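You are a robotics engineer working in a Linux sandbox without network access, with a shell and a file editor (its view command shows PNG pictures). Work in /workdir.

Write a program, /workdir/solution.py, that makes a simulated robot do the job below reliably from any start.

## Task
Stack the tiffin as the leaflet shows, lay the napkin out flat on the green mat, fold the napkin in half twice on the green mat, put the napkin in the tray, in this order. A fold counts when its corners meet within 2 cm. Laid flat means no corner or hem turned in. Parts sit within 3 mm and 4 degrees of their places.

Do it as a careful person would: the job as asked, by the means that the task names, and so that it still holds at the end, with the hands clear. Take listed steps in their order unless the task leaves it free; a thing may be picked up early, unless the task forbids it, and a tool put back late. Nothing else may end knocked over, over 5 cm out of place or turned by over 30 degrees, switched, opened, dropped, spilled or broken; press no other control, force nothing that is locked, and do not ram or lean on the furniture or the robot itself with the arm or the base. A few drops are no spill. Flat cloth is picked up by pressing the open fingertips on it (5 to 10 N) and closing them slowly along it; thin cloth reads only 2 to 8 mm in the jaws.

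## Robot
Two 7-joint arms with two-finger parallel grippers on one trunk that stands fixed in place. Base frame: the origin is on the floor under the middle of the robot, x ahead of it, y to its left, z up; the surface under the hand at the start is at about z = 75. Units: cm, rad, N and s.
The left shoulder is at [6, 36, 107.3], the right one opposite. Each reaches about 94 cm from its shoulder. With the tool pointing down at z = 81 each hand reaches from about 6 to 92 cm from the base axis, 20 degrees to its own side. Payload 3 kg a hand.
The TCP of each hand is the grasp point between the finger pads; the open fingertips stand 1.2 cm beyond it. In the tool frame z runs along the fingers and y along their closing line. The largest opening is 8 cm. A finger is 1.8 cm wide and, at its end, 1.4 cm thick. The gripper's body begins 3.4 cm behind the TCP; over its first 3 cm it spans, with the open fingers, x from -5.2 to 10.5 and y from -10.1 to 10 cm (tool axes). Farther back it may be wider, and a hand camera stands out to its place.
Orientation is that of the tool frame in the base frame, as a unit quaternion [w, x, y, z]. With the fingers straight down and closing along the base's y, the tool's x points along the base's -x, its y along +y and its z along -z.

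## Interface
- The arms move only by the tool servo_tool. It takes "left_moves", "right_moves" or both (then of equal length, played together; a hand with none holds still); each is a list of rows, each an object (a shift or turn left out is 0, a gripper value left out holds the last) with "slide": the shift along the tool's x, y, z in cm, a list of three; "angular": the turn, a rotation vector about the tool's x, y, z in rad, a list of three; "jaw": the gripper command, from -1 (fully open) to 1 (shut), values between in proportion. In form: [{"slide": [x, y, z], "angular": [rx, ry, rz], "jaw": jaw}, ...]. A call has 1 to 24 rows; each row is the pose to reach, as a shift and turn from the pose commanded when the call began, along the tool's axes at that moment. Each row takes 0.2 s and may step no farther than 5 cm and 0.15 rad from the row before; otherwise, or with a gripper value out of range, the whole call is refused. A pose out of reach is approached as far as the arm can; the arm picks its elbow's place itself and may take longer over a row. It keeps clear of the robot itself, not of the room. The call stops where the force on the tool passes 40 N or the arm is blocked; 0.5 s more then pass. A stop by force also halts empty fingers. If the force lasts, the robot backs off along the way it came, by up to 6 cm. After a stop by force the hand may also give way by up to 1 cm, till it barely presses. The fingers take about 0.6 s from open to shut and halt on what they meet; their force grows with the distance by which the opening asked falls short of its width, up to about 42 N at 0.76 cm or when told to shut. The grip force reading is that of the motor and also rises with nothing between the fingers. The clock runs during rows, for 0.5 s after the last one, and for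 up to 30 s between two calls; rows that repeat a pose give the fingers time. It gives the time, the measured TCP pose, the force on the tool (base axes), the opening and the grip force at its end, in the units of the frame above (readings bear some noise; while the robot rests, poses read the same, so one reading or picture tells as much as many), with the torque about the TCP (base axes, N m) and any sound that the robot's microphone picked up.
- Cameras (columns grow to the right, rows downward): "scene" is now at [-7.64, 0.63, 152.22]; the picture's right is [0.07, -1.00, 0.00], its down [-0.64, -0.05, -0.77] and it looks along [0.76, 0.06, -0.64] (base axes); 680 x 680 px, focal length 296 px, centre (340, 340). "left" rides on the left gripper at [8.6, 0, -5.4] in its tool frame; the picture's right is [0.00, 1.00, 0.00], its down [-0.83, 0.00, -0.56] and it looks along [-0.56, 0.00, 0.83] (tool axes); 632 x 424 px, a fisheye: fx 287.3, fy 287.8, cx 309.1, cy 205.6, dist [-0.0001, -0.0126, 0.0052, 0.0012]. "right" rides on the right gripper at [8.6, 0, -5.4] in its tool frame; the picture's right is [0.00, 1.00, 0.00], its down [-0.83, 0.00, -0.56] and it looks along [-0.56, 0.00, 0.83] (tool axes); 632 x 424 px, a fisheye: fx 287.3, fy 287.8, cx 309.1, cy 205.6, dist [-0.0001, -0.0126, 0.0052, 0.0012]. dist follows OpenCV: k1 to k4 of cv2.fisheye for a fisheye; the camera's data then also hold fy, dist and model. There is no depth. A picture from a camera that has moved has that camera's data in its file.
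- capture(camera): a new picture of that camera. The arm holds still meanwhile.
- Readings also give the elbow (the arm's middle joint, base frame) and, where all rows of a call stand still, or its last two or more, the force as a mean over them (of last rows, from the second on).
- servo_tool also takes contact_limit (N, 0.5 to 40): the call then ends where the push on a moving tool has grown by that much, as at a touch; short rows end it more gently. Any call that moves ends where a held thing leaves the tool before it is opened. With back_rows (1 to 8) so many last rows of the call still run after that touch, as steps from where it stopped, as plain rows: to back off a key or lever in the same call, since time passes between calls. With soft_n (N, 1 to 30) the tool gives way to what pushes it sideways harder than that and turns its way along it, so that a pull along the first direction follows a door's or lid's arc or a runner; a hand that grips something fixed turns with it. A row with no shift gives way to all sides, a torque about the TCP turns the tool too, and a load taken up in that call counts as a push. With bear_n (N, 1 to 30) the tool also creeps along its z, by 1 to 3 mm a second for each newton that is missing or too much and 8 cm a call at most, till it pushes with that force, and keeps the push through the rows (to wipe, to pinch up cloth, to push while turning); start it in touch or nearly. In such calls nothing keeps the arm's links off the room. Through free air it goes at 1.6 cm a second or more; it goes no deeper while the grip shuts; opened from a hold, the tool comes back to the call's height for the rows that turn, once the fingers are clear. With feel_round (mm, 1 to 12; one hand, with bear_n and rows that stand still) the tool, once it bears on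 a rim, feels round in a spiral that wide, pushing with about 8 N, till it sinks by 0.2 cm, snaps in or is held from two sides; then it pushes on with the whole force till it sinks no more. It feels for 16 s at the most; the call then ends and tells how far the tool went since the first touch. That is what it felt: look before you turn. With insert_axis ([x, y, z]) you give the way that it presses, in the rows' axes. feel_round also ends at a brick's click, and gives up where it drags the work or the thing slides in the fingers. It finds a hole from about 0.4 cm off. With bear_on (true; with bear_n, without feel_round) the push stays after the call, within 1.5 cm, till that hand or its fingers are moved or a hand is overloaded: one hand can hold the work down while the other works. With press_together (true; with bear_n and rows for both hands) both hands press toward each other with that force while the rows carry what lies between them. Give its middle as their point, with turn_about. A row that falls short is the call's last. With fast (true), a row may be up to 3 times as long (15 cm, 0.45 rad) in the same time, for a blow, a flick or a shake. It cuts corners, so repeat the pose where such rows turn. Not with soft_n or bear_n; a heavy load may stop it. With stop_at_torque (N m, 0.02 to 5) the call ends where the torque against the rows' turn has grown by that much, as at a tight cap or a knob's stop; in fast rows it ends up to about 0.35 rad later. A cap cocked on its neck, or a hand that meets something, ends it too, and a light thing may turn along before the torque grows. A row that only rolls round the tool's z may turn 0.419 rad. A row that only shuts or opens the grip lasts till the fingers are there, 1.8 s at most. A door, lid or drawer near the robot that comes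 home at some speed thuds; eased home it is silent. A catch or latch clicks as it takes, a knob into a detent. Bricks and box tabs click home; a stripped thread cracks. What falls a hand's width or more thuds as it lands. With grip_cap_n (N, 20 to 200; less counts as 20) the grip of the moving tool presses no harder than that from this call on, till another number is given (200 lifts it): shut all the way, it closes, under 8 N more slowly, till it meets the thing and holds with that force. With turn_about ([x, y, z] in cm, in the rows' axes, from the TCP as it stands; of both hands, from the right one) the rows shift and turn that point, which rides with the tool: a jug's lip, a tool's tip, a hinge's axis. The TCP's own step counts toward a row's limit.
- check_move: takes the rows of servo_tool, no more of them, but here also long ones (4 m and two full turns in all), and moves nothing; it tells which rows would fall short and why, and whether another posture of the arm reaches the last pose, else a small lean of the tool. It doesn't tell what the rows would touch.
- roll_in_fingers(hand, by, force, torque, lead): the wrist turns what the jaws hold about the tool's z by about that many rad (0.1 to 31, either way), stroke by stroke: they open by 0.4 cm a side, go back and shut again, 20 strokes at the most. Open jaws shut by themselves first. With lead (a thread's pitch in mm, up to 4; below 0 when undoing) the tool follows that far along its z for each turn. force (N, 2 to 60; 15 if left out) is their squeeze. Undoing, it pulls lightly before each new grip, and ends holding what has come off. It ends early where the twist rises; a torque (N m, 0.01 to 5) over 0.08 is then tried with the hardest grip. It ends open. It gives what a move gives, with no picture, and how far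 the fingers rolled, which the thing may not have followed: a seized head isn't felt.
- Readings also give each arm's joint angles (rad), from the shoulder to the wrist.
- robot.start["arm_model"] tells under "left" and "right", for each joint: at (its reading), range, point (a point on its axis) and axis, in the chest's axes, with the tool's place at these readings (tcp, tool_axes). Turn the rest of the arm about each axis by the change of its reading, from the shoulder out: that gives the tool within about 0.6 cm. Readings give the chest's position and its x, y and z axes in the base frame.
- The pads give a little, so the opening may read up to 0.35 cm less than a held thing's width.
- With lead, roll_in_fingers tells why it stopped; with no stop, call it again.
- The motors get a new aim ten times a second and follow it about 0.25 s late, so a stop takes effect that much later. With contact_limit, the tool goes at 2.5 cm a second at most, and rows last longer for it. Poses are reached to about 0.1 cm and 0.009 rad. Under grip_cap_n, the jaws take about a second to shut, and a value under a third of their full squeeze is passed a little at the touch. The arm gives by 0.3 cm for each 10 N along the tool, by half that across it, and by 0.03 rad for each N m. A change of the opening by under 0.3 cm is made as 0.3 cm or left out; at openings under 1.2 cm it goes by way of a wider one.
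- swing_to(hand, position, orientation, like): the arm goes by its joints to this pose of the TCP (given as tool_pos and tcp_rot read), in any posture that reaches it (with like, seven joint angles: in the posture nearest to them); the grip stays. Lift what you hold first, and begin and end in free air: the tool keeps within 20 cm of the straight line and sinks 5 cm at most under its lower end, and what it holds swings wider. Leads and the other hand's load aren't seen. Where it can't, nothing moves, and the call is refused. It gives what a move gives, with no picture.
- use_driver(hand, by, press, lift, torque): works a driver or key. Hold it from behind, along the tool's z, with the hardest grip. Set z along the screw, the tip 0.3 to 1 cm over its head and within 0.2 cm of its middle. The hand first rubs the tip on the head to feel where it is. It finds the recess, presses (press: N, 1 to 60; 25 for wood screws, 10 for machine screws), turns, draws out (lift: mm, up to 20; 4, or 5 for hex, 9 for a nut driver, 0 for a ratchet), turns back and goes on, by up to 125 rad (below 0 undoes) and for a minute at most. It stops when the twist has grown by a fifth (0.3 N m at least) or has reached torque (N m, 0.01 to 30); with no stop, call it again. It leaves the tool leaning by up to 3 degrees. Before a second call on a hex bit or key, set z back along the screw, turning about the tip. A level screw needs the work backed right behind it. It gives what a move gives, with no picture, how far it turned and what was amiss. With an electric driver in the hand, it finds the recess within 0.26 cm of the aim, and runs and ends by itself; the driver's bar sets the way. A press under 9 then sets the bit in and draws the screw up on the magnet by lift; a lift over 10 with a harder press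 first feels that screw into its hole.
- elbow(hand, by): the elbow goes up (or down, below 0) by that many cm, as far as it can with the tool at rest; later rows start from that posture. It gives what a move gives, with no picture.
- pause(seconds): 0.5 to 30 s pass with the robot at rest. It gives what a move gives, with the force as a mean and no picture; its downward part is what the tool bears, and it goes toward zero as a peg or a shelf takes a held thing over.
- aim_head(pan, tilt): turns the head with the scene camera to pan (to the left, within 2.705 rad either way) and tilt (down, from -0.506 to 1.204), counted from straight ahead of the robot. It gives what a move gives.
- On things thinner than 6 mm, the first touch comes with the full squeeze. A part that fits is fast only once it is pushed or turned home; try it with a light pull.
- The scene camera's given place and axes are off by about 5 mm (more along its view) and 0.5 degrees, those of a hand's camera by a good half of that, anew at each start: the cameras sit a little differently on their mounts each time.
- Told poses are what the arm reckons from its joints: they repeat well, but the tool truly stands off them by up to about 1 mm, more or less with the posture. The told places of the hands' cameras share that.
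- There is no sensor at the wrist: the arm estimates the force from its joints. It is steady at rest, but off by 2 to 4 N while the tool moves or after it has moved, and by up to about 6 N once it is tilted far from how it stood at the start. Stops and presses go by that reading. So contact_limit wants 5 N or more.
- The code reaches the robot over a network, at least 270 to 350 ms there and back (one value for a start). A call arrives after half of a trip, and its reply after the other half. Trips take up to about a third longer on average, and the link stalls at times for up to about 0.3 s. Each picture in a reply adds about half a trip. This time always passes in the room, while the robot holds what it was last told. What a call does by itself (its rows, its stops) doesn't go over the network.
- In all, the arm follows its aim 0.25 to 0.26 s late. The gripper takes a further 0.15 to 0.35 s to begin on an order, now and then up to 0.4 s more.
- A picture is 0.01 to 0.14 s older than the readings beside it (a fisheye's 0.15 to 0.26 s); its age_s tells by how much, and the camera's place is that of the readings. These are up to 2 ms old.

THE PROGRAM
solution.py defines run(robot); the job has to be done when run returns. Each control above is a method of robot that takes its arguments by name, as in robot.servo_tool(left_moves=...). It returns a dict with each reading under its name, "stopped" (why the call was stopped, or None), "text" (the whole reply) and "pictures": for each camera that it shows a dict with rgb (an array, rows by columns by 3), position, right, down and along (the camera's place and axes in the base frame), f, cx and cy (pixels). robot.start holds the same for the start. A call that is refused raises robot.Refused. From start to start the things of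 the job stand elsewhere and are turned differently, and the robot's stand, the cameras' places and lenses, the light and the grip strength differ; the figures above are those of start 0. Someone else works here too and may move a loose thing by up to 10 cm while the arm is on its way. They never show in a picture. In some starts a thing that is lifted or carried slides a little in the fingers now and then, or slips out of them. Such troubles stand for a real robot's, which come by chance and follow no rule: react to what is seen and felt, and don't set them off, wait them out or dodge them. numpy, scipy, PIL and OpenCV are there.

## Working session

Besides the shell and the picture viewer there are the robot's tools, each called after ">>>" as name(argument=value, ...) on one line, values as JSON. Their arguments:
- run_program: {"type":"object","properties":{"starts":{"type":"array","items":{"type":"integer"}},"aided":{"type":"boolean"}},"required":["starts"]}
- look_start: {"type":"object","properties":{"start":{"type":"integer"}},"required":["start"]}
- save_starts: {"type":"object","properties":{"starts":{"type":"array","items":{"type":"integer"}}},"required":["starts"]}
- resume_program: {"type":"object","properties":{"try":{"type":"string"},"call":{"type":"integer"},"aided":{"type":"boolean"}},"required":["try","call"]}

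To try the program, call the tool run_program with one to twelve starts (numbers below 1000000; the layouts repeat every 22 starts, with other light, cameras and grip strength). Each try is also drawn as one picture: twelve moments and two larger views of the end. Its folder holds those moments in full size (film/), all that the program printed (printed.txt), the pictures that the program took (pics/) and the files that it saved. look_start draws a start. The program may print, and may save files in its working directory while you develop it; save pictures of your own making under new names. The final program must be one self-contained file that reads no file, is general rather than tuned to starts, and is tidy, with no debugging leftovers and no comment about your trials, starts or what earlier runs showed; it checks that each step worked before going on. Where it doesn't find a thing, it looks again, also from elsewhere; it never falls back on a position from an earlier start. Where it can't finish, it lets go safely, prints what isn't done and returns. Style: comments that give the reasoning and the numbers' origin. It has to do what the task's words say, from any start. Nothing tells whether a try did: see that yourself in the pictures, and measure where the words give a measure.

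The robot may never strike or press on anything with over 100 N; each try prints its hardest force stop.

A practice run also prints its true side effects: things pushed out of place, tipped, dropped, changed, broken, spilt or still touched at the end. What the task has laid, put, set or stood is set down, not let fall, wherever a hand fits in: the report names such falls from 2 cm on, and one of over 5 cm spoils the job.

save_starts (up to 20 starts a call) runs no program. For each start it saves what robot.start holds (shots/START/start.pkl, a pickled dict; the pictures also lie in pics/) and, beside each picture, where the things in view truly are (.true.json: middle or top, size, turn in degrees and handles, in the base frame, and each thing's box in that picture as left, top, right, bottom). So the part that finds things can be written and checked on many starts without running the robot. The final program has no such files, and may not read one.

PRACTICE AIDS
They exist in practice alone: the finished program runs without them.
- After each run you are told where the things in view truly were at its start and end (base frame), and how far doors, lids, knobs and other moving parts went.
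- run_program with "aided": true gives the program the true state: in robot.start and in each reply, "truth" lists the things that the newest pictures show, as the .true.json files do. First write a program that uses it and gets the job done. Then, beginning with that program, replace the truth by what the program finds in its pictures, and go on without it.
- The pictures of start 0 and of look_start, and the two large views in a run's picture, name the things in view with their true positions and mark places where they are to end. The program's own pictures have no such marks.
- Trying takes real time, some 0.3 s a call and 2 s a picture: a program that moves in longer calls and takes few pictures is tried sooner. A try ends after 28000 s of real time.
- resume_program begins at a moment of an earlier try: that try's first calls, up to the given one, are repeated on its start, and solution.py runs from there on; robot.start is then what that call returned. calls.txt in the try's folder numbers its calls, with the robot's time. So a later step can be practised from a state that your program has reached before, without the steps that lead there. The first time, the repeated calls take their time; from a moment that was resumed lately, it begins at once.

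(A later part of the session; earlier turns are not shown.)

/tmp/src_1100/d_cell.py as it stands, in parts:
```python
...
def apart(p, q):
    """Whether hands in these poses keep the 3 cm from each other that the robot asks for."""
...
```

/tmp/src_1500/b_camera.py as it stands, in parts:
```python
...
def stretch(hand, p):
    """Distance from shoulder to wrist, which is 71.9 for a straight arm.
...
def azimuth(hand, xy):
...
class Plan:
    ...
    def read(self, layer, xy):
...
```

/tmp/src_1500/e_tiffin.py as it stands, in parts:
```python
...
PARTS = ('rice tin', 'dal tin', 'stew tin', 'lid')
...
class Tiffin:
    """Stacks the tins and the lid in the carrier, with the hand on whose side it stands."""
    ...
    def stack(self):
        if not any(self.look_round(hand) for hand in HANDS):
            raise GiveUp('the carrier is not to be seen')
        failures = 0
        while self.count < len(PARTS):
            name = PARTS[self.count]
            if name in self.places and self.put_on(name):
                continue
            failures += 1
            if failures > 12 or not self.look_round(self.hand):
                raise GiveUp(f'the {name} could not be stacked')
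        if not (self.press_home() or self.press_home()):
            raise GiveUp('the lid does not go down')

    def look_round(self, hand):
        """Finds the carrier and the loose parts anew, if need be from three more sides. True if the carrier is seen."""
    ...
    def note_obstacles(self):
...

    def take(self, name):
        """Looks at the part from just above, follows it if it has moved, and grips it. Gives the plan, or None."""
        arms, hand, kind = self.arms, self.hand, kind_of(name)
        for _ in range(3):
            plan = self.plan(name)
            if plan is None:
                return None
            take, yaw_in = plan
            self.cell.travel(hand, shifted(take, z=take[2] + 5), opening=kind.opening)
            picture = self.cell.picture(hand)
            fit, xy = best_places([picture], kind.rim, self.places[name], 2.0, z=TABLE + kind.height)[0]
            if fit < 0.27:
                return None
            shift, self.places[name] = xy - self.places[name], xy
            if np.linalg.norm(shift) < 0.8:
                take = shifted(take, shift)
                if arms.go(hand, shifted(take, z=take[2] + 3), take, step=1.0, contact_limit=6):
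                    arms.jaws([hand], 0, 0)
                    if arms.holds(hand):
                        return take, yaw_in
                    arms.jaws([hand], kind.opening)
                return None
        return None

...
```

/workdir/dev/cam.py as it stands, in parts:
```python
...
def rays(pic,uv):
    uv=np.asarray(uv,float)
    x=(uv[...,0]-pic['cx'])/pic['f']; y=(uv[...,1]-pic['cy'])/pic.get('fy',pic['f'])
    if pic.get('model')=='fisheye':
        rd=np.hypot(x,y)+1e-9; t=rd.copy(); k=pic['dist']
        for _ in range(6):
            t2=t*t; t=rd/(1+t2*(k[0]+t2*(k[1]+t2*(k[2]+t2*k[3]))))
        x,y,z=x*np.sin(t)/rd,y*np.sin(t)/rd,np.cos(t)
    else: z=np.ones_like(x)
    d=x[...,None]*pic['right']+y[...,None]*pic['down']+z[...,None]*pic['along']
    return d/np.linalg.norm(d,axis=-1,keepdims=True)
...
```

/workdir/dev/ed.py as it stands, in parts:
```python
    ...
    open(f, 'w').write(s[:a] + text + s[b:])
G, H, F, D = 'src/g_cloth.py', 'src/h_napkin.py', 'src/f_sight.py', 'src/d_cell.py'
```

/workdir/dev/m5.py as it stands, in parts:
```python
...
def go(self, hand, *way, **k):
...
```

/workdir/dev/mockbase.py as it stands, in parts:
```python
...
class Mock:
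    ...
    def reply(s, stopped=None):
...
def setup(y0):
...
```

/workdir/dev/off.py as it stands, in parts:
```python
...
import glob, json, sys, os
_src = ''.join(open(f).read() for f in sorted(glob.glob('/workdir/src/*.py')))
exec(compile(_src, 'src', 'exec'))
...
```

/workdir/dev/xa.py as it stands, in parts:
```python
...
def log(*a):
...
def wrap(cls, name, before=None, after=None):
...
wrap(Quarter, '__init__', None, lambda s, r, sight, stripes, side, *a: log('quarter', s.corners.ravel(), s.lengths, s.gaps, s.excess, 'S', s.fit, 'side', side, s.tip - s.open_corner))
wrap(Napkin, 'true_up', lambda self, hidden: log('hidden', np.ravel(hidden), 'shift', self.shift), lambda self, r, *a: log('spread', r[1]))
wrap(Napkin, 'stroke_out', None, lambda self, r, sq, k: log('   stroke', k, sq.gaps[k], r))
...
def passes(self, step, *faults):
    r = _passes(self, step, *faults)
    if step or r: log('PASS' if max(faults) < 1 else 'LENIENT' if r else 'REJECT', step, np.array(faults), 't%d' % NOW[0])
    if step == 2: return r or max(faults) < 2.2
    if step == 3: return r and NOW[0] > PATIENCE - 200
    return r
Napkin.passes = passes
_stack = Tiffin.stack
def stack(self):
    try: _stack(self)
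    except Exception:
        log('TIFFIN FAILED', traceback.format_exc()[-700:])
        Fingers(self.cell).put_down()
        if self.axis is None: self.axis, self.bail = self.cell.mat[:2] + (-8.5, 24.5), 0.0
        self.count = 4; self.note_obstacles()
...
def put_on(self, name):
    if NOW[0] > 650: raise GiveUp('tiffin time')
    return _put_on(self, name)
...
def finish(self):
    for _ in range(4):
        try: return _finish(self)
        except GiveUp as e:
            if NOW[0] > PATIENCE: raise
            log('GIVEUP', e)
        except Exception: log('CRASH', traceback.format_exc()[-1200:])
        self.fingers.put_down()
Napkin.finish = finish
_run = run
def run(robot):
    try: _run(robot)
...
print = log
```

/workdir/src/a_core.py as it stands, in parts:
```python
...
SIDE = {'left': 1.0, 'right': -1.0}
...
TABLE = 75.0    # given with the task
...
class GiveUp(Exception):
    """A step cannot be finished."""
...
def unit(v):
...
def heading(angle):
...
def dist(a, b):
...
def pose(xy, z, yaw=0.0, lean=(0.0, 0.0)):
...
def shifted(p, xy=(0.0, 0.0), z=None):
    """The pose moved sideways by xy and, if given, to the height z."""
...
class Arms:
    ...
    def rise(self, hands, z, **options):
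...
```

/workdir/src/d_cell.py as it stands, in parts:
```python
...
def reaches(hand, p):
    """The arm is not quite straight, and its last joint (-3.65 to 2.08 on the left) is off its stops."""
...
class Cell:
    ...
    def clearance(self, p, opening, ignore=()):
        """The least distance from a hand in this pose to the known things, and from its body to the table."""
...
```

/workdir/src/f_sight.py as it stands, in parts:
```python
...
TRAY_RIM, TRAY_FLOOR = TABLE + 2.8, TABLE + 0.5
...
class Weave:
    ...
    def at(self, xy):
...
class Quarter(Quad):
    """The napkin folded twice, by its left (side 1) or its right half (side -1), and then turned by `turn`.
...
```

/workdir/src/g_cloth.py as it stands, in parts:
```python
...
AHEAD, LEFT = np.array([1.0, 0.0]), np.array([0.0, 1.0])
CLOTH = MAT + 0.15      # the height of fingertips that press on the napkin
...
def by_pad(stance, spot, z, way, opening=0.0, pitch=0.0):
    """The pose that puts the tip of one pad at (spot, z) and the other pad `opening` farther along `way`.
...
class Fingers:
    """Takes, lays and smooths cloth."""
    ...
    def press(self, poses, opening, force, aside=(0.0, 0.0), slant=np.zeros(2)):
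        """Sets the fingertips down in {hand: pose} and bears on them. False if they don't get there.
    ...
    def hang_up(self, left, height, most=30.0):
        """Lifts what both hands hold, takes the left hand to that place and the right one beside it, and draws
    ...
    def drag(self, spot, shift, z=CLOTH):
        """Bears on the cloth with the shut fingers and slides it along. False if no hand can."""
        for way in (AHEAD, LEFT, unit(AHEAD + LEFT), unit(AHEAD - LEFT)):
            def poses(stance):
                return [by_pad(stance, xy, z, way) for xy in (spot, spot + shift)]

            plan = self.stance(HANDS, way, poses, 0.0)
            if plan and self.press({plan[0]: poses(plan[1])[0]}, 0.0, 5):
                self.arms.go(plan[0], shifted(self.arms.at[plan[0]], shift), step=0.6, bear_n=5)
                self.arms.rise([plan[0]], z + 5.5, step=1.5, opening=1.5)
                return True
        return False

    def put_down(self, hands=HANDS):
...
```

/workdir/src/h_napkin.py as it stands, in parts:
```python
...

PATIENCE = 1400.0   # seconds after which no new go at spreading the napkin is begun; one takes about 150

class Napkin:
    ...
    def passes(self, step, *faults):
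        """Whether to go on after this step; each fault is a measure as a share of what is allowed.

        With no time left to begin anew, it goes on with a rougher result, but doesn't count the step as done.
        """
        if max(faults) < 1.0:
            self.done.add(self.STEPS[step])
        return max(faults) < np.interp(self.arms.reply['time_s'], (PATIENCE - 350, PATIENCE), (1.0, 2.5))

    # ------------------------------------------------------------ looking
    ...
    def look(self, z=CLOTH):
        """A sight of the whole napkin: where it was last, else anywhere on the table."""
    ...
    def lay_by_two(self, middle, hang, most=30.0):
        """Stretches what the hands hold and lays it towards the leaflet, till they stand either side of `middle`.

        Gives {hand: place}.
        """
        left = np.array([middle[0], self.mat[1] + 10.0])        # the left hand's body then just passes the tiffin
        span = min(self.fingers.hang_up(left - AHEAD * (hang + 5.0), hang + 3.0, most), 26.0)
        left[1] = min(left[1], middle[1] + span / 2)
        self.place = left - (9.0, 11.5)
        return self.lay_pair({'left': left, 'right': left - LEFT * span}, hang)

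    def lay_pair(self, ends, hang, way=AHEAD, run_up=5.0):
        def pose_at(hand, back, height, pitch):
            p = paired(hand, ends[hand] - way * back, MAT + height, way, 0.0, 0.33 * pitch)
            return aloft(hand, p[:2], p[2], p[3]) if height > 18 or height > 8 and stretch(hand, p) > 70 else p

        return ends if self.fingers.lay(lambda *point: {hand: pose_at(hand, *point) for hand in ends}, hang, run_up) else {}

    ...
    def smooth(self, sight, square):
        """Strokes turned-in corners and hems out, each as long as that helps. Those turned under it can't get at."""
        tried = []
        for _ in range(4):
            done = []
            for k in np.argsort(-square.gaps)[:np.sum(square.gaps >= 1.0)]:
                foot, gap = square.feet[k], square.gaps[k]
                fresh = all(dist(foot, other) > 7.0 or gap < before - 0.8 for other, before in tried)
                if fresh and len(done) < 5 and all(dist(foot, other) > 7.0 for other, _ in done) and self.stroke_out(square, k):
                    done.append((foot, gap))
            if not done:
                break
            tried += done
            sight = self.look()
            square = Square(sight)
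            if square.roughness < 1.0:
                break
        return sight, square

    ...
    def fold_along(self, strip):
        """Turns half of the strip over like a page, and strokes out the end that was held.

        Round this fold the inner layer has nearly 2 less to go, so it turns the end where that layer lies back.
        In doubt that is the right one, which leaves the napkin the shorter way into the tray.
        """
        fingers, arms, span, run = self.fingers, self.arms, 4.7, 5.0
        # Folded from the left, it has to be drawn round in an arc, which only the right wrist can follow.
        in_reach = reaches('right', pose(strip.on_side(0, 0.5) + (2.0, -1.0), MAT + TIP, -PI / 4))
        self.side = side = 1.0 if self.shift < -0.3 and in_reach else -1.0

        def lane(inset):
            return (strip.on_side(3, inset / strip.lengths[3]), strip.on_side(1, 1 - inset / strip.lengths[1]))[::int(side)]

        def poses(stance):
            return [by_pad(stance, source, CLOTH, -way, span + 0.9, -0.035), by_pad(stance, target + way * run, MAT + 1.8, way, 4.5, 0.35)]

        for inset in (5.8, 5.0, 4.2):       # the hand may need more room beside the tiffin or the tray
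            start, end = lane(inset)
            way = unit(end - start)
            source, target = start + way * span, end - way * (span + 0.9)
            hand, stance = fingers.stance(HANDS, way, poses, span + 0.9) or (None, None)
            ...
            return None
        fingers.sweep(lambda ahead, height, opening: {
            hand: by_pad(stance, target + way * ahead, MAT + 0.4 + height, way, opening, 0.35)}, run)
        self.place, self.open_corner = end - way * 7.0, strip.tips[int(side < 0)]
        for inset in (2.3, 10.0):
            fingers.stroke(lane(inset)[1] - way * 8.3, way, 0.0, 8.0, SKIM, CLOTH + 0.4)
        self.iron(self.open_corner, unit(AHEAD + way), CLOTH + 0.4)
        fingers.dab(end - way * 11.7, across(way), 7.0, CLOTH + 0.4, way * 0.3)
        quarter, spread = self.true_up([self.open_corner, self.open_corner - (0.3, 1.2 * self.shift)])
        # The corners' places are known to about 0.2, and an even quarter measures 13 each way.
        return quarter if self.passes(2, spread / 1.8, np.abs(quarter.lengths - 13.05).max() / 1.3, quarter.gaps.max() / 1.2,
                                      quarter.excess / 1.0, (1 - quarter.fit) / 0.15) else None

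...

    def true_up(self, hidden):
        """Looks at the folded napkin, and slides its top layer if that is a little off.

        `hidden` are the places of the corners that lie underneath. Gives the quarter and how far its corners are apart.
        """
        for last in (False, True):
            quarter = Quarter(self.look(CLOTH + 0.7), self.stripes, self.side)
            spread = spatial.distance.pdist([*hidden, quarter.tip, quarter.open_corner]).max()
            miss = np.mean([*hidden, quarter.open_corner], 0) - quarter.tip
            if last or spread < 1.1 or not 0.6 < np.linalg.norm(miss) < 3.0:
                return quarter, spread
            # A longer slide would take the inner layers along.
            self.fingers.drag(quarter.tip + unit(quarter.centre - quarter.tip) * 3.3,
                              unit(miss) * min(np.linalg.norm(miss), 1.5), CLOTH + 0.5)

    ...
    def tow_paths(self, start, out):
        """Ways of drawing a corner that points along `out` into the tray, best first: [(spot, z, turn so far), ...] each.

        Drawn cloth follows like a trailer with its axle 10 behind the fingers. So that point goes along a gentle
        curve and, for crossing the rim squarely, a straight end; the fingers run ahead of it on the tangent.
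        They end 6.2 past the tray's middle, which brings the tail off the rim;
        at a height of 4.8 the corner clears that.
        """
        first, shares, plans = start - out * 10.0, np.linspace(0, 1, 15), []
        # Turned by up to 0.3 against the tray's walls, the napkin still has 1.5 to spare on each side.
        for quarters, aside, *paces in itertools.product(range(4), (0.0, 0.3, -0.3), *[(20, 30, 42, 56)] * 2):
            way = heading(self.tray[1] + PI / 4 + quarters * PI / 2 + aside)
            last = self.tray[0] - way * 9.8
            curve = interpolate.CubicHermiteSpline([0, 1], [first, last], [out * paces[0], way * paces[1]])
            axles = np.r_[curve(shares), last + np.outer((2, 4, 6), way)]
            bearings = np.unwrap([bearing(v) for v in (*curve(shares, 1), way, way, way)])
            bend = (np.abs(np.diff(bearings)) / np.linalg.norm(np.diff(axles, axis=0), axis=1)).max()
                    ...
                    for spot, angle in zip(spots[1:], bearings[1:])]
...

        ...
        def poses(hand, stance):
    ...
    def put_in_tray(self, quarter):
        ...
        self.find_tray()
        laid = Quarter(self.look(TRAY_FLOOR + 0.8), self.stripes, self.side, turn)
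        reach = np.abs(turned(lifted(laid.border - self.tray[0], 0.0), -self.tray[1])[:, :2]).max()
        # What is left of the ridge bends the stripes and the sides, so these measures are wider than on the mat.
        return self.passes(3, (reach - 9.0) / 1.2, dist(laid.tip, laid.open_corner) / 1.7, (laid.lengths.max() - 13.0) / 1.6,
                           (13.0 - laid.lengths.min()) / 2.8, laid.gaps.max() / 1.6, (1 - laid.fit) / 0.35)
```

```bash
cd /workdir; cp -r src /tmp/src_1640; cat dev/ed.py; cat src/z_main.py; cat > /tmp/e1.py <<'E'
import sys
def sub(path, old, new):
    s = open(path).read()
    assert s.count(old) == 1, (path, s.count(old), old)
    open(path, 'w').write(s.replace(old, new))
E_, G, H = ('/workdir/src/' + n for n in ('e_tiffin.py', 'g_cloth.py', 'h_napkin.py'))

# --- far lid
sub(E_, """                raise GiveUp(f'the {name} could not be stacked')
""", """                raise GiveUp(f'the {name} could not be stacked')
            if list(self.places) == PARTS[self.count:] == ['lid']:
                self.draw_lid_nearer()
""".replace("list(self.places) == PARTS[self.count:] == ['lid']", "name == 'lid' and name in self.places"))
sub(E_, """    def take(self, name):
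""", '''    def draw_lid_nearer(self):
        """If the lid lies too far off for an upright grip, slides it towards where the tins stood.

        The shut fingers bear on it between rim and knob, 2.9 short of its middle, where it is 1.4 high.
        """
        hand, xy, plan = self.hand, self.places['lid'], self.plan('lid')
        if plan and not plan[0][4:].any():
            return
        out, wanted = azimuth(hand, xy), self.cell.mat[:2] + (11.0, 35.0 * SIDE[hand]) - xy
        for length, lean, aside in itertools.product((14.0, 8.0), np.arange(0.0, 0.75, 0.1), (0.0, 0.4, -0.4)):
            shift = unit(wanted) * min(length, np.linalg.norm(wanted))
            for turn in sorted(np.arange(-3.0, 1.7, 0.25), key=abs):
                p = by_pad(pose((0, 0), 0, out + turn * SIDE[hand], heading(out + aside) * lean),
                           xy - heading(out) * 2.9, TABLE + 1.4, heading(out))
                if all(reaches(hand, q) and stretch(hand, q) < 70.0 and self.cell.clearance(q, 0.0, ignore=('lid',)) > 0.5
                       for q in (shifted(p, shift * share) for share in (0.0, 0.3, 0.6, 1.0))):
                    if Fingers(self.cell).slide(hand, p, shift):
                        self.places['lid'] = xy + shift
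                    return

    def take(self, name):
''')
sub(G, """            if plan and self.press({plan[0]: poses(plan[1])[0]}, 0.0, 5):
                self.arms.go(plan[0], shifted(self.arms.at[plan[0]], shift), step=0.6, bear_n=5)
                self.arms.rise([plan[0]], z + 5.5, step=1.5, opening=1.5)
                return True
        return False
""", '''            if plan and self.slide(plan[0], poses(plan[1])[0], shift):
                return True
        return False

    def slide(self, hand, p, shift):
        """Bears down with the shut fingers in this pose and moves on by `shift`. False if they don't get there."""
        if not self.press({hand: p}, 0.0, 5):
            return False
        self.arms.go(hand, shifted(self.arms.at[hand], shift), step=0.6, bear_n=5)
        self.arms.rise([hand], p[2] + 4.3, step=1.5, opening=1.5)
        return True
''')
sub(G, """        for _ in range(4):
            width = max(""", """        for _ in range(6):
            width = max(""")

# --- a little shear to the left
sub(H, """        Gives {hand: place}.
        \"\"\"
        left = np.array""", """        The way slants a little to the left, and the cloth keeps that as a shear. The second fold needs one,
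        and to this side it leaves the napkin the shorter way into the tray. Gives {hand: place}.
        \"\"\"
        way = heading(0.04)
        left = np.array""")
sub(H, "self.fingers.hang_up(left - AHEAD * (hang + 5.0), hang + 3.0, most)", "self.fingers.hang_up(left - way * (hang + 5.0), hang + 3.0, most)")
sub(H, "return self.lay_pair({'left': left, 'right': left - LEFT * span}, hang)", "return self.lay_pair({'left': left, 'right': left - LEFT * span}, hang, way, 5.0)")
sub(H, "def lay_pair(self, ends, hang, way=AHEAD, run_up=5.0):", "def lay_pair(self, ends, hang, way, run_up):")

# --- second fold: the pinch follows the upper layer
sub(H, "        fingers, arms, span, run = self.fingers, self.arms, 4.7, 5.0\n", "        fingers, arms = self.fingers, self.arms\n")
sub(H, """        self.side = side = 1.0 if self.shift < -0.3 and in_reach else -1.0
""", """        self.side = side = 1.0 if self.shift < -0.3 and in_reach else -1.0
        # With under 4.5 of the upper layer between the pads, that tends to jam there, and the lower one slips out.
        span = 5.0 + 0.5 * np.clip(-side * self.shift, -0.6, 1.6)
        run = span + 0.3
""")

# --- tray
sub(H, "They end 6.2 past the tray's middle, which brings the tail off the rim;\n        at a height of 4.8 the corner clears that.",
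       "They end 7.1 past the tray's middle, which brings the tail off the rim; at a height of 4.8 the corner clears that.")
sub(H, "np.outer((2, 4, 6), way)", "np.outer((2.3, 4.6, 6.9), way)")
sub(H, "    def true_up(self, hidden):", "    def true_up(self, hidden, enough, z, turn=0.0):")
sub(H, '''        """Looks at the folded napkin, and slides its top layer if that is a little off.
''', '''        """Looks at the folded napkin, and slides its top layer if its corners are a little more than `enough` apart.
''')
sub(H, "Quarter(self.look(CLOTH + 0.7), self.stripes, self.side)", "Quarter(self.look(z + 0.7), self.stripes, self.side, turn)")
sub(H, "if last or spread < 1.1 or", "if last or spread < enough or")
sub(H, "1.5), CLOTH + 0.5)", "1.5), z + 0.5)")
sub(H, "self.open_corner - (0.3, 1.2 * self.shift)])", "self.open_corner - (0.3, 1.2 * self.shift)], 1.1, CLOTH)")
sub(H, "        laid = Quarter(self.look(TRAY_FLOOR + 0.8), self.stripes, self.side, turn)\n", "        laid, spread = self.true_up([], 1.55, TRAY_FLOOR + 0.1, turn)\n")
sub(H, "dist(laid.tip, laid.open_corner) / 1.7", "spread / 1.7")

# --- leniency
sub(H, """        With no time left to begin anew, it goes on with a rougher result, but doesn't count the step as done.
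""", """        The less time is left to begin anew, the rougher a result it goes on with; but that doesn't count as done.
        Another go at laying it flat takes about 120 s, one after a fold 500 and more.
""")
sub(H, "        return max(faults) < np.interp(self.arms.reply['time_s'], (PATIENCE - 350, PATIENCE), (1.0, 2.5))\n",
       "        left = max(PATIENCE - self.arms.reply['time_s'], 0.0)\n        return max(faults) < 1.0 + 1.5 * math.exp(-left / (500.0 if step else 120.0))\n")
sub(H, "PATIENCE = 1400.0   # seconds after which no new go at spreading the napkin is begun; one takes about 150", "PATIENCE = 5000.0   # seconds after which no new go at spreading the napkin is begun")
E
python3 /tmp/e1.py && cat dev/mka.sh; cat /tmp/mk/t.py; sed -n 1,60p dev/m5.py
```

```text
def sub(f, a, b):
    f = '/workdir/' + f
    s = open(f).read(); assert s.count(a) == 1, (f, a, s.count(a)); open(f, 'w').write(s.replace(a, b))
def block(f, start, end, text):
    f = '/workdir/' + f
    s = open(f).read(); a = s.index(start); b = s.index(end, a + 1) if end else len(s)
    open(f, 'w').write(s[:a] + text + s[b:])
G, H, F, D = 'src/g_cloth.py', 'src/h_napkin.py', 'src/f_sight.py', 'src/d_cell.py'


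# ---------------------------------------------------------------- the job

def run(robot):
    cell, napkin = Cell(robot), None
    try:
        cell.survey()
        Tiffin(cell).stack()
        napkin = Napkin(cell)
        napkin.finish()
    except GiveUp as reason:
        print(f'Giving up: {reason}.')
    finally:
        Fingers(cell).put_down()
    left = [step for step in Napkin.STEPS if step not in napkin.done] if napkin else ['stacking the tiffin', *Napkin.STEPS]
    print('Not done, or not within measure: ' + '; '.join(left) + '.' if left else 'All done.')
#!/bin/bash
cd /workdir; cat src/*.py $(for x in "$@"; do echo dev/$x.py; done) > solution.py; python3 -c "import ast;ast.parse(open('solution.py').read())"; python3 -m pyflakes solution.py 2>/dev/null | head
exec(open('/workdir/dev/mockbase.py').read())
Mock.Refused = KeyError
exec(open('/workdir/dev/xa.py').read())
for sh in (-1.7, 0.7):
    m, cell, n = setup(2.5); CLOTH_ON[0] = True
    _fa, _fl, _tow = Napkin.fold_across, Napkin.fold_along, Napkin.tow
    m.poly, m.square = sq(51.2, n.lane - 13.7, 0, 27.2)
    n.find_tray(); Q = n.spread(); Q.shear = sh
    m.poly = rect(63.2, 76.5, n.lane - 13.6, n.lane + 13.6); m.square = (np.array([49.4, n.lane - 13.7]), 0); st = n.fold_across(Q)
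    m.poly = rect(63.2, 76.5, n.lane - 13.6, n.lane - 0.5) if sh < 0 else rect(63.2, 76.5, n.lane + 0.5, n.lane + 13.6); q = n.fold_along(st)
    q = q or Quarter(n.look(), n.stripes, n.side)
    _ft = n.find_tray; k = [0]
    def ft():
        k[0] += 1
        if k[0] == 2: m.poly = turned(lifted(rect(-6.5, 6.5, -6.5, 6.5), 0), -0.1)[:, :2] + n.tray[0]
        _ft()
    n.find_tray = ft
    _print(n.put_in_tray(q)); n.fingers.put_down()
    s = n.look(); _print(n.take_corner(s, True)); n.fingers.put_down()
    s = n.look(); s.tips = lambda: []; _print(n.take_corner(s, True)); n.fingers.put_down()
    PATIENCE = m.t + 300
    m.poly = rect(63.2, 76.5, n.lane - 13.6, n.lane + 13.6)
    try: n.spread()
    except GiveUp as e: _print('giveup', e)
    PATIENCE = 1400
    t = Tiffin(cell); t.hand = 'left'; t.axis = cell.mat[:2] + (-8.5, 24.5); _print(t.press_home())
    for k, v in m.worst.items(): _print('   ', k, v)
exec(open('/workdir/dev/mockbase.py').read())
Mock.Refused = KeyError
_st = Fingers.stance
LAST = [None]
def st_(self, *a, **k):
    r = _st(self, *a, **k); LAST[0] = r
    if not r: _print('      no stance', m.stage)
    return r
Fingers.stance = st_
_go = Arms.go
def go(self, hand, *way, **k):
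    if len(way) > 12: _print('     path', hand, 'minx %.0f' % min(p[0] for p in way), 'yaw %.2f..%.2f' % (way[0][3], way[-1][3]), 'end', way[-1][:3].round(1), 'lean %.2f' % max(np.linalg.norm(p[4:]) for p in way),
        'hitch angle %.0f' % max(abs(np.degrees(nearest_turn(bearing(b[:2] - a[:2]) - (a[3] + b[3]) / 2, 0, PI))) for a, b in zip(way, way[1:])), 'len %.0f' % sum(dist(a[:2], b[:2]) for a, b in zip(way, way[1:])))
    return _go(self, hand, *way, **k)
Arms.go = go
for y0, sh in itertools.product((2.5, 22.5), (-1.7, 0.7)):
    m, cell, n = setup(y0); _print('=====', y0, sh)
    m.poly, m.square = sq(51.2, n.lane - 13.7, 0, 25.8)
    n.find_tray()
    s = n.look(); Q = Square(s); Q.shear = sh
    m.stage = 'across'; t = m.t; m.poly = rect(63.2, 76.5, n.lane - 13.6, n.lane + 13.6); m.square = (np.array([49.4, n.lane - 13.7]), 0); st = n.fold_across(Q); _print('across', st and (st.tips.round(1).ravel()), round(m.t - t))
    m.stage = 'again'; t = m.t; s = n.look(); _print('again', n.lay_again(s), round(m.t - t)); n.fingers.put_down(); n.place = np.array([70., n.lane])
    m.stage = 'along'; t = m.t; m.poly = rect(63.2, 76.5, n.lane - 13.6, n.lane - 0.5) if sh < 0 else rect(63.2, 76.5, n.lane + 0.5, n.lane + 13.6); q = n.fold_along(st); _print('along', n.side, q, round(m.t - t))
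    q = Quarter(n.look(), n.stripes, n.side)
    for tx, ty, th in ((56.5, -32.5, -16), (52.4, -34.1, -28), (54.8, -35.1, -31), (58.2, -33.4, 23), (61.3, -31.5, 6)):
        n.tray = (np.array([tx, y0 + ty]), math.radians(th))
        rim = box_points((-10.2, 10.2), (-10.2, 10.2), (TRAY_RIM, TRAY_RIM), (15, 15, 1)); rim = rim[np.abs(rim[:, :2]).max(1) > 10]
        cell.obstacles['tray'] = turned(rim, n.tray[1]) + lifted(n.tray[0], 0.0)
        m.stage = 'tow%d' % th; t = m.t; r = n.tow(q); _print('tow', th, r and round(np.degrees(r)), round(m.t - t)); n.fingers.put_down()
    for k, v in m.worst.items(): _print('   ', k, v)
```

```bash
cd /workdir; python3 - <<'E'
s=open('dev/xa.py').read()
s=s.replace("lambda self, hidden: log('hidden'","lambda self, hidden, *a: log('hidden'")
s=s.replace("    if step == 2: return r or max(faults) < 2.2\n    if step == 3: return r and NOW[0] > PATIENCE - 200\n","    if step == 2: return r or max(faults) < 1.6\n    if step == 3: return r and NOW[0] > 560\n")
s=s.replace("    try: _stack(self)\n","    try: _stack(self) if START in (0, 184, 199) else self.look_round('left')\n")
s=s.replace("if NOW[0] > 650: raise GiveUp('tiffin time')","if NOW[0] > 480: raise GiveUp('tiffin time')")
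s=s.replace("            if NOW[0] > PATIENCE: raise\n","            if 'dev time' in str(e): raise\n")
s=s.replace("_run = run\n","""def limit(name, t):
    f = getattr(Napkin, name)
    def g(self, *a, **k):
        if NOW[0] > t: raise GiveUp('dev time')
        return f(self, *a, **k)
    setattr(Napkin, name, g)
for n_, t_ in (('open_up', 560), ('lay_again', 600), ('turn_over', 700), ('fold_across', 790)): limit(n_, t_)
wrap(Fingers, 'slide', lambda self, hand, p, shift: log('slide', hand, p, shift), lambda self, r, hand, *a: log('   slid', r, self.arms.at[hand], 't%d' % NOW[0]))
wrap(Tiffin, 'draw_lid_nearer', None, lambda self, r: log('> draw_lid', self.places))
_run = run
""")
open('dev/xa.py','w').write(s)
E
dev/mka.sh; cat dev/mockbase.py | head -70; cat > /tmp/mk/l.py <<'E'
exec(open('/workdir/dev/mockbase.py').read())
Mock.Refused = KeyError
import time
for y0 in (-7.5, 2.5, 22.5):
    m, cell, n = setup(y0)
    t = Tiffin(cell); t.hand = 'left'; t.axis = cell.mat[:2] + (-8.5, 24.5); t.bail = 0.0; t.count = 3
    cell.obstacles.pop('tray', None)
    got = []
    Fingers.slide = lambda self, hand, p, shift: got.append((p, shift)) or True
    for x, y in ((92.1, 31.8), (91.8, 36.3), (95, 34), (92, 44), (90, 27), (86, 26), (86, 38), (93, 46)):
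        t.places = {'lid': np.array([x, y0 + y])}; t.note_obstacles(); got.clear(); t0 = time.time()
        t.draw_lid_nearer(); dt = time.time() - t0; pl = t.plan('lid')
        _print(y0, x, y, [(p.round(2), s.round(1)) for p, s in got], 'then', pl and np.linalg.norm(pl[0][4:]).round(2), '%.1fs' % dt)
E
cd /tmp/mk && timeout 250 python3 l.py 2>&1 | sed 's/array//g; s/  */ /g' | cut -c1-150
```

```text
"""dry run of the napkin code: ideal arms, painted pictures"""
exec(open('/workdir/dev/off.py').read())
SHAKE = True; START = 0
class Mock:
    def __init__(s, y0):
        s.y0 = y0; s.P = {h: np.array([58., 30 * SIDE[h], 105]) for h in HANDS}; s.R = {h: np.diag([-1., 1, -1]) for h in HANDS}; s.w = {h: 8. for h in HANDS}
        s.t = 0; s.start = s.reply(); s.poly = np.array([(83,-24),(87.7,-24),(89,-30),(91.6,-40.3),(82,-44.5),(75,-34),(83,-29)]) + (0, y0 - 2.5); s.cell = None; s.square = (np.zeros(2), 0.3); s.worst = {}
    def reply(s, stopped=None):
        r = {'stopped': stopped, 'text': '', 'time_s': s.t}
        for h in HANDS:
            q = Rotation.from_matrix(s.R[h]).as_quat(); r[h + '_tool_pos'] = s.P[h].copy(); r[h + '_tcp_rot'] = [q[3], *q[:3]]; r[h + '_gripper_width'] = s.w[h]; r[h + '_wrist_force'] = 0; r[h + '_joint angles'] = [0, 0, 0, 2, 0, 1, 0]
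        return r
    def servo_tool(s, contact_limit=None, bear_n=None, fast=False, **m):
        stop = None; paths = {}
        for h in HANDS:
            rows = m.get(h + '_moves')
            if not rows: continue
            assert 1 <= len(rows) <= 24
            P0, R0 = s.P[h], s.R[h]; s.t += 0.2 * len(rows) / len(m) + 0.8 / len(m)
            for r in rows:
                P = P0 + R0 @ r['slide']; R = R0 @ Rotation.from_rotvec(r['angular']).as_matrix()
                assert dist(P, s.P[h]) <= (15 if fast else 5) and np.linalg.norm(Rotation.from_matrix(s.R[h].T @ R).as_rotvec()) <= 0.15, (h, P, s.P[h])
                s.P[h], s.R[h] = P, R
                if 'jaw' in r: s.w[h] = max(4 * (1 - r['jaw']), 0.2)
                q = Rotation.from_matrix(R).as_quat(); p = pose_from(P, [q[3], *q[:3]], s.cell.arms.at[h][3])
                if s.cell.obstacles:
                    for k, v, bad in (('stretch', stretch(h, p), lambda v: v > 71), ('clear', -s.cell.clearance(p, s.w[h]), lambda v: v > -0.3), ('wrist', SIDE[h] * (p[3] - azimuth(h, p)), lambda v: v > 2.1)):
                        key = (s.stage, h, k)
                        if bad(v) and v > s.worst.get(key, (-99,))[0]: s.worst[key] = (round(v, 2), p.round(2))
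                if contact_limit and P[2] < 76.5: stop = 'touch'; break
                if contact_limit and P[2] > 90 and dist(s.P['left'], s.P['right']) > 23: stop = 'touch'; break
                paths.setdefault(h, []).append((p, s.w[h]))
        n = max([len(v) for v in paths.values()] + [0])
        for i in range(n):
            pp = {h: paths[h][min(i, len(paths[h]) - 1)] if h in paths else (pose_from(s.P[h], s.reply()[h + '_tcp_rot'], 0), 0) for h in HANDS}
            if dist(pp['left'][0][:3], pp['right'][0][:3]) < 40:
                mi, ha = hand_boxes(pp['left'][1]); pts = np.concatenate([a + b * box_points(*[(-1, 1)] * 3, (5, 5, 5)) for a, b in zip(mi, ha)]); pts = pp['left'][0][:3] + pts @ tool_axes(pp['left'][0]).T
                mi, ha = hand_boxes(pp['right'][1]); g = np.linalg.norm(np.maximum(np.abs(((pts - pp['right'][0][:3]) @ tool_axes(pp['right'][0]))[:, None] - mi) - ha, 0), axis=-1).min()
                key = (s.stage, 'hands')
                if g < 3.5 and -g > s.worst.get(key, (-99,))[0]: s.worst[key] = (round(-g, 2), pp['left'][0].round(2), pp['right'][0].round(2))
        return s.reply(stop)
    def capture(s, camera):
        c, n = math.cos(CAMERA_TILT), math.sin(CAMERA_TILT); C = s.R[camera] @ np.array([[0, 1, 0], [-c, 0, -n], [-n, 0, c]]).T
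        d = dict(position=s.P[camera] + s.R[camera] @ CAMERA, right=C[:, 0], down=C[:, 1], along=C[:, 2], f=287.3, fy=287.8, cx=309.1, cy=205.6, dist=np.zeros(4), rgb=np.full((424, 632, 3), 150, np.uint8))
        p = Picture(d, s.cell.arms.at[camera], 8, np.zeros(6))
        def paint(poly, z, col):
            pts = np.concatenate([np.linspace(a, b, 30) for a, b in zip(poly, np.roll(poly, -1, 0))]); cv2.fillPoly(d['rgb'], [(p.project(lifted(pts, z)) * 16).astype(np.int32)], col, shift=4)
        paint(turned(lifted(rect(-10.5, 10.5, -10.5, 10.5), 0), -0.3)[:, :2] + (57, s.y0 - 33), TRAY_RIM, (160, 120, 80)); keep = d['rgb'].copy(); paint(s.poly, 75.4, (170, 60, 55)); mask = (d['rgb'] != keep).any(-1)
        o, a = s.square
        for k in range(-3, 13):
            for r in (rect(1 + 2.92 * k, 1.9 + 2.92 * k, -9, 36), rect(-9, 36, 1 + 2.92 * k, 1.9 + 2.92 * k)): paint(turned(lifted(r, 0), a)[:, :2] + o, 75.4, (190, 150, 140))
        d['rgb'][~mask] = keep[~mask]
        return {'pictures': {camera: d}}
rect = lambda a, b, c, d: np.array([(a, c), (b, c), (b, d), (a, d)], float)

import builtins; _print = builtins.print
def sq(x, y, a, far=27.2, near=0): return turned(lifted(rect(near, far, 0, 27.2), 0), a)[:, :2] + (x, y), (np.array([x, y]), a)
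def setup(y0):
    m = Mock(y0); cell = m.cell = Cell(m); cell.mat = np.array([66.55, y0, 0, 32.4, 34.8]); m.stage = 'start'
    leaflet = box_points((0, 0), (-23, 23), (0, 27), count=(1, 24, 14)); leaflet[:, 0] = 16.6 + 0.6 * leaflet[:, 2]; cell.obstacles['leaflet'] = leaflet + (66.55, y0, 75)
    t = Tiffin(cell); t.axis = cell.mat[:2] + (-8.5, 24.5); t.bail = 0.0; t.count = 4; t.note_obstacles()
    n = Napkin(cell); n.place = cell.mat[:2].copy()
    return m, cell, n
-7.5 92.1 31.8 [(([88.76, 24.75, 77.87, -1.64, 0.4 , -0.05]), ([-13.7, 3. ]))] then 0.0 0.0s
-7.5 91.8 36.3 [(([88.56, 29.07, 77.82, -0.08, 0.3 , -0.03]), ([-13.9, -1.3]))] then 0.0 0.0s
-7.5 95 34 [(([91.54, 26.87, 77.9 , -0.11, 0.5 , -0.05]), ([-14. , 0.8]))] then 0.0 0.0s
-7.5 92 44 [(([88.75, 36.48, 77.82, 0.01, 0.3 , 0. ]), ([-11.9, -7.4]))] then 0.0 0.0s
-7.5 90 27 [(([86.86, 20.26, 77.82, -0.94, 0.25, -0.17]), ([-11.8, 7.6]))] then 0.0 0.1s
-7.5 86 26 [(([83.07, 19.19, 77.68, -0.72, 0.08, -0.06]), ([-8.4, 9. ]))] then 0.0 0.1s
-7.5 86 38 [(([83.11, 30.7 , 77.6 , -0.07, 0. , -0. ]), ([-8.4, -3. ]))] then 0.0 0.1s
-7.5 93 46 [(([89.63, 38.4 , 77.87, 0.03, 0.4 , 0.01]), ([-11.4, -8.1]))] then 0.0 0.0s
2.5 92.1 31.8 [(([88.85, 34.36, 77.82, -1.77, 0.3 , -0.01]), ([-13.7, 3. ]))] then 0.0 0.0s
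2.5 91.8 36.3 [(([88.55, 38.69, 77.82, 0.03, 0.3 , 0.01]), ([-13.9, -1.3]))] then 0.0 0.0s
2.5 95 34 [(([91.52, 36.48, 77.9 , 0.01, 0.5 , 0. ]), ([-14. , 0.8]))] then 0.0 0.0s
2.5 92 44 [(([88.77, 46.11, 77.82, 0.12, 0.3 , 0.04]), ([-11.9, -7.4]))] then 0.0 0.0s
2.5 90 27 [(([86.79, 29.89, 77.82, -1.08, 0.27, -0.14]), ([-6.7, 4.3]))] then 0.0 0.2s
2.5 86 26 [(([82.88, 28.79, 77.76, -0.09, 0.2 , -0.02]), ([-8.4, 9. ]))] then 0.0 0.1s
2.5 86 38 [(([83.1 , 40.34, 77.6 , 0.06, 0. , 0. ]), ([-8.4, -3. ]))] then 0.0 0.1s
2.5 93 46 [(([89.67, 48.02, 77.87, 0.14, 0.4 , 0.06]), ([-11.4, -8.1]))] then 0.0 0.0s
22.5 92.1 31.8 [(([88.7 , 53.81, 77.9 , -1.79, 0.49, -0.09]), ([-13.7, 3. ]))] then 0.0 0.1s
22.5 91.8 36.3 [(([88.43, 58.14, 77.9 , 1.26, 0.5 , -0.07]), ([-13.9, -1.3]))] then 0.0 0.1s
22.5 95 34 [] then None 0.1s
22.5 92 44 [(([88.54, 65.27, 77.95, -2.66, 0.66, 0.23]), ([-6.8, -4.2]))] then 0.4 0.1s
22.5 90 27 [] then None 0.2s
22.5 86 26 [(([82.9 , 48.02, 77.76, -0.1 , 0.2 , 0.03]), ([-8.4, 9. ]))] then 0.0 0.1s
22.5 86 38 [(([83. , 59.58, 77.76, -0.2 , 0.19, 0.06]), ([-8.4, -3. ]))] then 0.0 0.0s
22.5 93 46 [] then None 0.1s
```

```bash
cd /workdir; sed -i "s/self.cell.clearance(q, 0.0, ignore=('lid',)) > 0.5/self.cell.clearance(q, 0.0, ignore=('lid',)) > 0.7/" src/e_tiffin.py; dev/mka.sh; cd /tmp/mk; rm -f log.txt; sed -i 's/^exec(open(.\/workdir\/dev\/xa.py.).read())$/exec(open("\/workdir\/dev\/xa.py").read().replace("NOW[0] > t:", "False:"))/' t.py; timeout 500 python3 t.py 2>&1 | tail -20 | cut -c1-170; grep -c . log.txt; grep -E 'logfail|CRASH|PASS|REJECT|LENIENT|hidden|slide|tow turn' log.txt | cut -c1-140 | head -30; cd /workdir; dev/mka.sh xa
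```

```text
False
right
right
giveup the napkin does not come to lie flat
False
    ('start', 'left', 'clear') (np.float64(-0.23), array([75.55, 12.  , 78.2 ,  1.1 , -0.05, -0.11]))
False
right
right
giveup the napkin does not come to lie flat
False
    ('start', 'left', 'clear') (np.float64(-0.23), array([75.55, 12.  , 78.2 ,  1.1 , -0.05, -0.11]))
657
PASS 0 [0.17] t7
PASS 1 [0.1  0.13 0.08 0.11 0.  ] t65
hidden [ 76.47 -12.49  76.17 -11.4 ] shift -0.91
slide right [ 73.32 -10.79  77.05   1.57   0.     0.  ] [0.85 1.23]
REJECT 2 [1.18 0.62 0.15 0.12 0.  ] t213
   tow turn 2.81 tray ([ 57.   -30.52] -0.3)
hidden [] shift -0.91
slide right [ 54.45 -27.41  77.3    1.57   0.     0.  ] [-1.13  0.98]
REJECT 3 [-1.15  1.64 -0.19  0.12  0.13  0.98] t286
PASS 0 [0.17] t7
PASS 1 [0.1  0.13 0.08 0.11 0.  ] t65
hidden [76.48 14.48 76.18 14.12] shift 0.29
slide left [73.01 11.24 77.05 -1.57  0.    0.  ] [0.92 0.83]
PASS 2 [0.79 0.23 0.15 0.12 0.  ] t220
   tow turn 0.98 tray ([ 57.   -30.52] -0.3)
hidden [] shift 0.29
slide right [ 54.29 -25.59  77.3    1.57   0.     0.  ] [-1.31 -0.74]
PASS 3 [-1.15  0.94 -0.19  0.12  0.13  0.98] t297
```

```bash
cd /workdir; cat > /tmp/an4.py <<'E'
import re,glob,numpy as np
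P=r'\s+pic(\d+) (.) t(\d+) (\S+) (\S+) (\S+) (\S+) open (\S+) top (\S+)'
for f in sorted(glob.glob('runs/076_start*/log.txt')):
    L=open(f).read().split('\n'); s=f.split('start')[1][:3]
    idx=[i for i,l in enumerate(L) if l.startswith('> ') and 'put_on' not in l and 'look_r' not in l]+[len(L)]
    last=None
    for a,b in zip(idx,idx[1:]):
        if not L[a].startswith('> open_up'): continue
        prev=next(re.match(P,x) for x in L[a::-1] if re.match(P,x))
        out=[]; ng=0
        for l in L[a+1:b]:
            m=re.match(P,l)
            if '. gather' in l: out.append('g' if 'True' in l else 'gX')
            elif '. hang_up' in l: out.append('h%d'%float(l.split()[2]))
            elif '. lay' in l and 'False' in l: out.append('layX')
            elif 'held thing left' in l: out.append('DROP')
            elif '!!' in l: out.append('!')
            elif m:
                c=np.array([[float(x) for x in m[k].split(',')] for k in range(4,8)])
                tag=''
                if out and out[-1]=='g' and len(out)==1: tag=':c%d'%(np.linalg.norm(c[:,:2]-(45.5,-11.5),axis=1).min()) 
                out.append('[%s %s%s]'%(m[1],m[8],tag))
        print(s,L[a].split()[-1],'from',prev[8],' '.join(out),'->',L[b].split()[1] if b<len(L) else 'end')
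E
python3 /tmp/an4.py
```

```text
178 t220 from 0.26 g [28 0.39:c1] g h24 [29 0.55] g h26 [30 0.5] -> open_up
178 t360 from 0.5 g [31 0.43:c1] g h26 [32 0.49] g h22 [33 0.34] -> open_up
178 t499 from 0.34 g [34 0.39:c1] g h29 [35 0.46] g ! h20 [36 0.84] -> turn_over
180 t231 from 0.26 g [32 0.37:c1] g h23 [33 0.54] g h25 [34 0.51] -> open_up
180 t370 from 0.51 g DROP [35 0.52] [36 0.52] -> open_up
180 t402 from 0.52 g [37 0.33:c0] g h27 [38 0.3] [39 0.3] [40 0.3] -> open_up
180 t501 from 0.3 g [41 0.25:c1] [42 0.26] [43 0.26] -> open_up
180 t551 from 0.26 g [44 0.27:c0] g h23 [45 0.28] [46 0.29] [47 0.29] -> open_up
180 t650 from 0.29 g [48 0.42:c0] g h29 [49 0.35] [50 0.37] -> open_up
180 t748 from 0.37 g [51 0.33:c0] g h29 [52 0.33] [53 0.35] -> open_up
180 t845 from 0.35 g [54 0.37:c0] g h20 [55 0.35] [56 0.37] [57 0.37] -> open_up
180 t946 from 0.37 g [58 0.3:c0] g h27 [59 0.58] g h29 [60 0.39] [61 0.39] -> open_up
180 t1100 from 0.39 g [62 0.28:c3] g h22 [63 0.72] [64 0.74] -> turn_over
182 t211 from 0.26 g [28 0.42:c13] g h23 [29 0.82] [30 0.83] -> turn_over
182 t1032 from 0.36 g [48 0.39:c13] g h23 [49 0.39] [50 0.4] [51 0.4] -> open_up
182 t1139 from 0.4 g [52 0.35:c11] g h21 [53 0.67] [54 0.67] -> turn_over
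184 t670 from 0.26 g [72 0.38:c0] g h28 [73 0.43] gX [74 0.41] g h26 [75 0.92] -> turn_over
184 t1211 from 0.32 g [85 0.34:c8] g h24 [86 0.55] ! g ! h20 [87 0.83] -> turn_over
185 t213 from 0.26 g [28 0.33:c13] g h29 [29 0.37] g h21 [30 0.95] -> turn_over
185 t869 from 0.25 g [47 0.3:c15] [48 0.33] [49 0.33] -> open_up
185 t919 from 0.33 g [50 0.31:c15] g h25 [51 0.43] g h22 [52 0.88] -> turn_over
186 t258 from 0.26 g [36 0.41:c2] g h29 [37 0.44] g DROP h27 [38 0.51] [39 0.51] -> open_up
186 t400 from 0.51 g [40 0.4:c0] g h22 [41 0.54] g h24 [42 0.35] [43 0.35] -> open_up
186 t540 from 0.35 g [44 0.4:c1] ! ! ! g h29 [45 0.44] g h20 ! ! layX ! ! [46 0.26] -> open_up
186 t695 from 0.26 g [47 0.27:c3] g h24 [48 0.42] g h21 [49 0.73] -> turn_over
188 t258 from 0.26 g [35 0.38:c12] g h23 [36 0.78] [37 0.8] -> turn_over
188 t1128 from 0.25 g [59 0.33:c14] g h22 [60 0.36] g h26 [61 0.43] -> open_up
188 t1277 from 0.43 g [62 0.31:c9] g h21 [63 0.45] g h24 [64 0.53] -> end
190 t310 from 0.26 g [39 0.36:c0] g h26 [40 0.44] gX [41 0.43] g h23 [42 0.92] -> turn_over
190 t879 from 0.22 g [57 0.23:c2] [58 0.24] [59 0.24] -> open_up
190 t937 from 0.24 g [60 0.25:c6] [61 0.25] [62 0.25] -> open_up
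190 t988 from 0.25 g [63 0.29:c8] g h25 [64 0.37] [65 0.41] -> open_up
190 t1085 from 0.41 g [66 0.3:c6] g h24 [67 0.43] g h19 [68 0.74] -> turn_over
192 t282 from 0.26 g [36 0.33:c5] g h23 [37 0.68] [38 0.7] -> turn_over
192 t950 from 0.23 g [56 0.28:c15] g h21 [57 0.29] [58 0.34] [59 0.34] -> open_up
192 t1050 from 0.34 g [60 0.35:c8] g h29 [61 0.35] ! gX [62 0.35] ! gX [63 0.37] -> open_up
192 t1178 from 0.37 g [64 0.3:c11] ! g DROP h29 layX [65 0.2] -> open_up
192 t1269 from 0.2 g [66 0.33:c12] g h28 [67 0.44] g h20 [68 0.69] -> end
197 t243 from 0.26 g [32 0.57:c1] g h29 [33 0.43] g ! DROP h23 layX [34 0.19] -> open_up
197 t383 from 0.19 g [35 0.33:c1] g h24 [36 0.45] [37 0.51] -> open_up
197 t488 from 0.51 g [38 0.34:c0] g h30 [39 0.41] g h21 [40 0.81] -> turn_over
199 t402 from 0.26 g [61 0.32:c5] g h26 [62 0.34] [63 0.37] [64 0.37] -> open_up
199 t502 from 0.37 g [65 0.46:c5] g h23 [66 0.54] g h23 [67 0.41] [68 0.41] -> open_up
199 t646 from 0.41 g [69 0.43:c5] g h29 [70 0.46] g h22 [71 0.44] -> open_up
199 t784 from 0.44 g [72 0.38:c5] [73 0.39] [74 0.39] -> open_up
199 t838 from 0.39 g [75 0.45:c5] g h29 [76 0.42] g h21 [77 0.81] -> turn_over
217 t249 from 0.26 g [32 0.32:c21] g h22 [33 0.25] [34 0.28] [35 0.28] -> open_up
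217 t354 from 0.28 g [36 0.37:c19] g h27 [37 0.41] g h20 [38 0.76] -> turn_over
```

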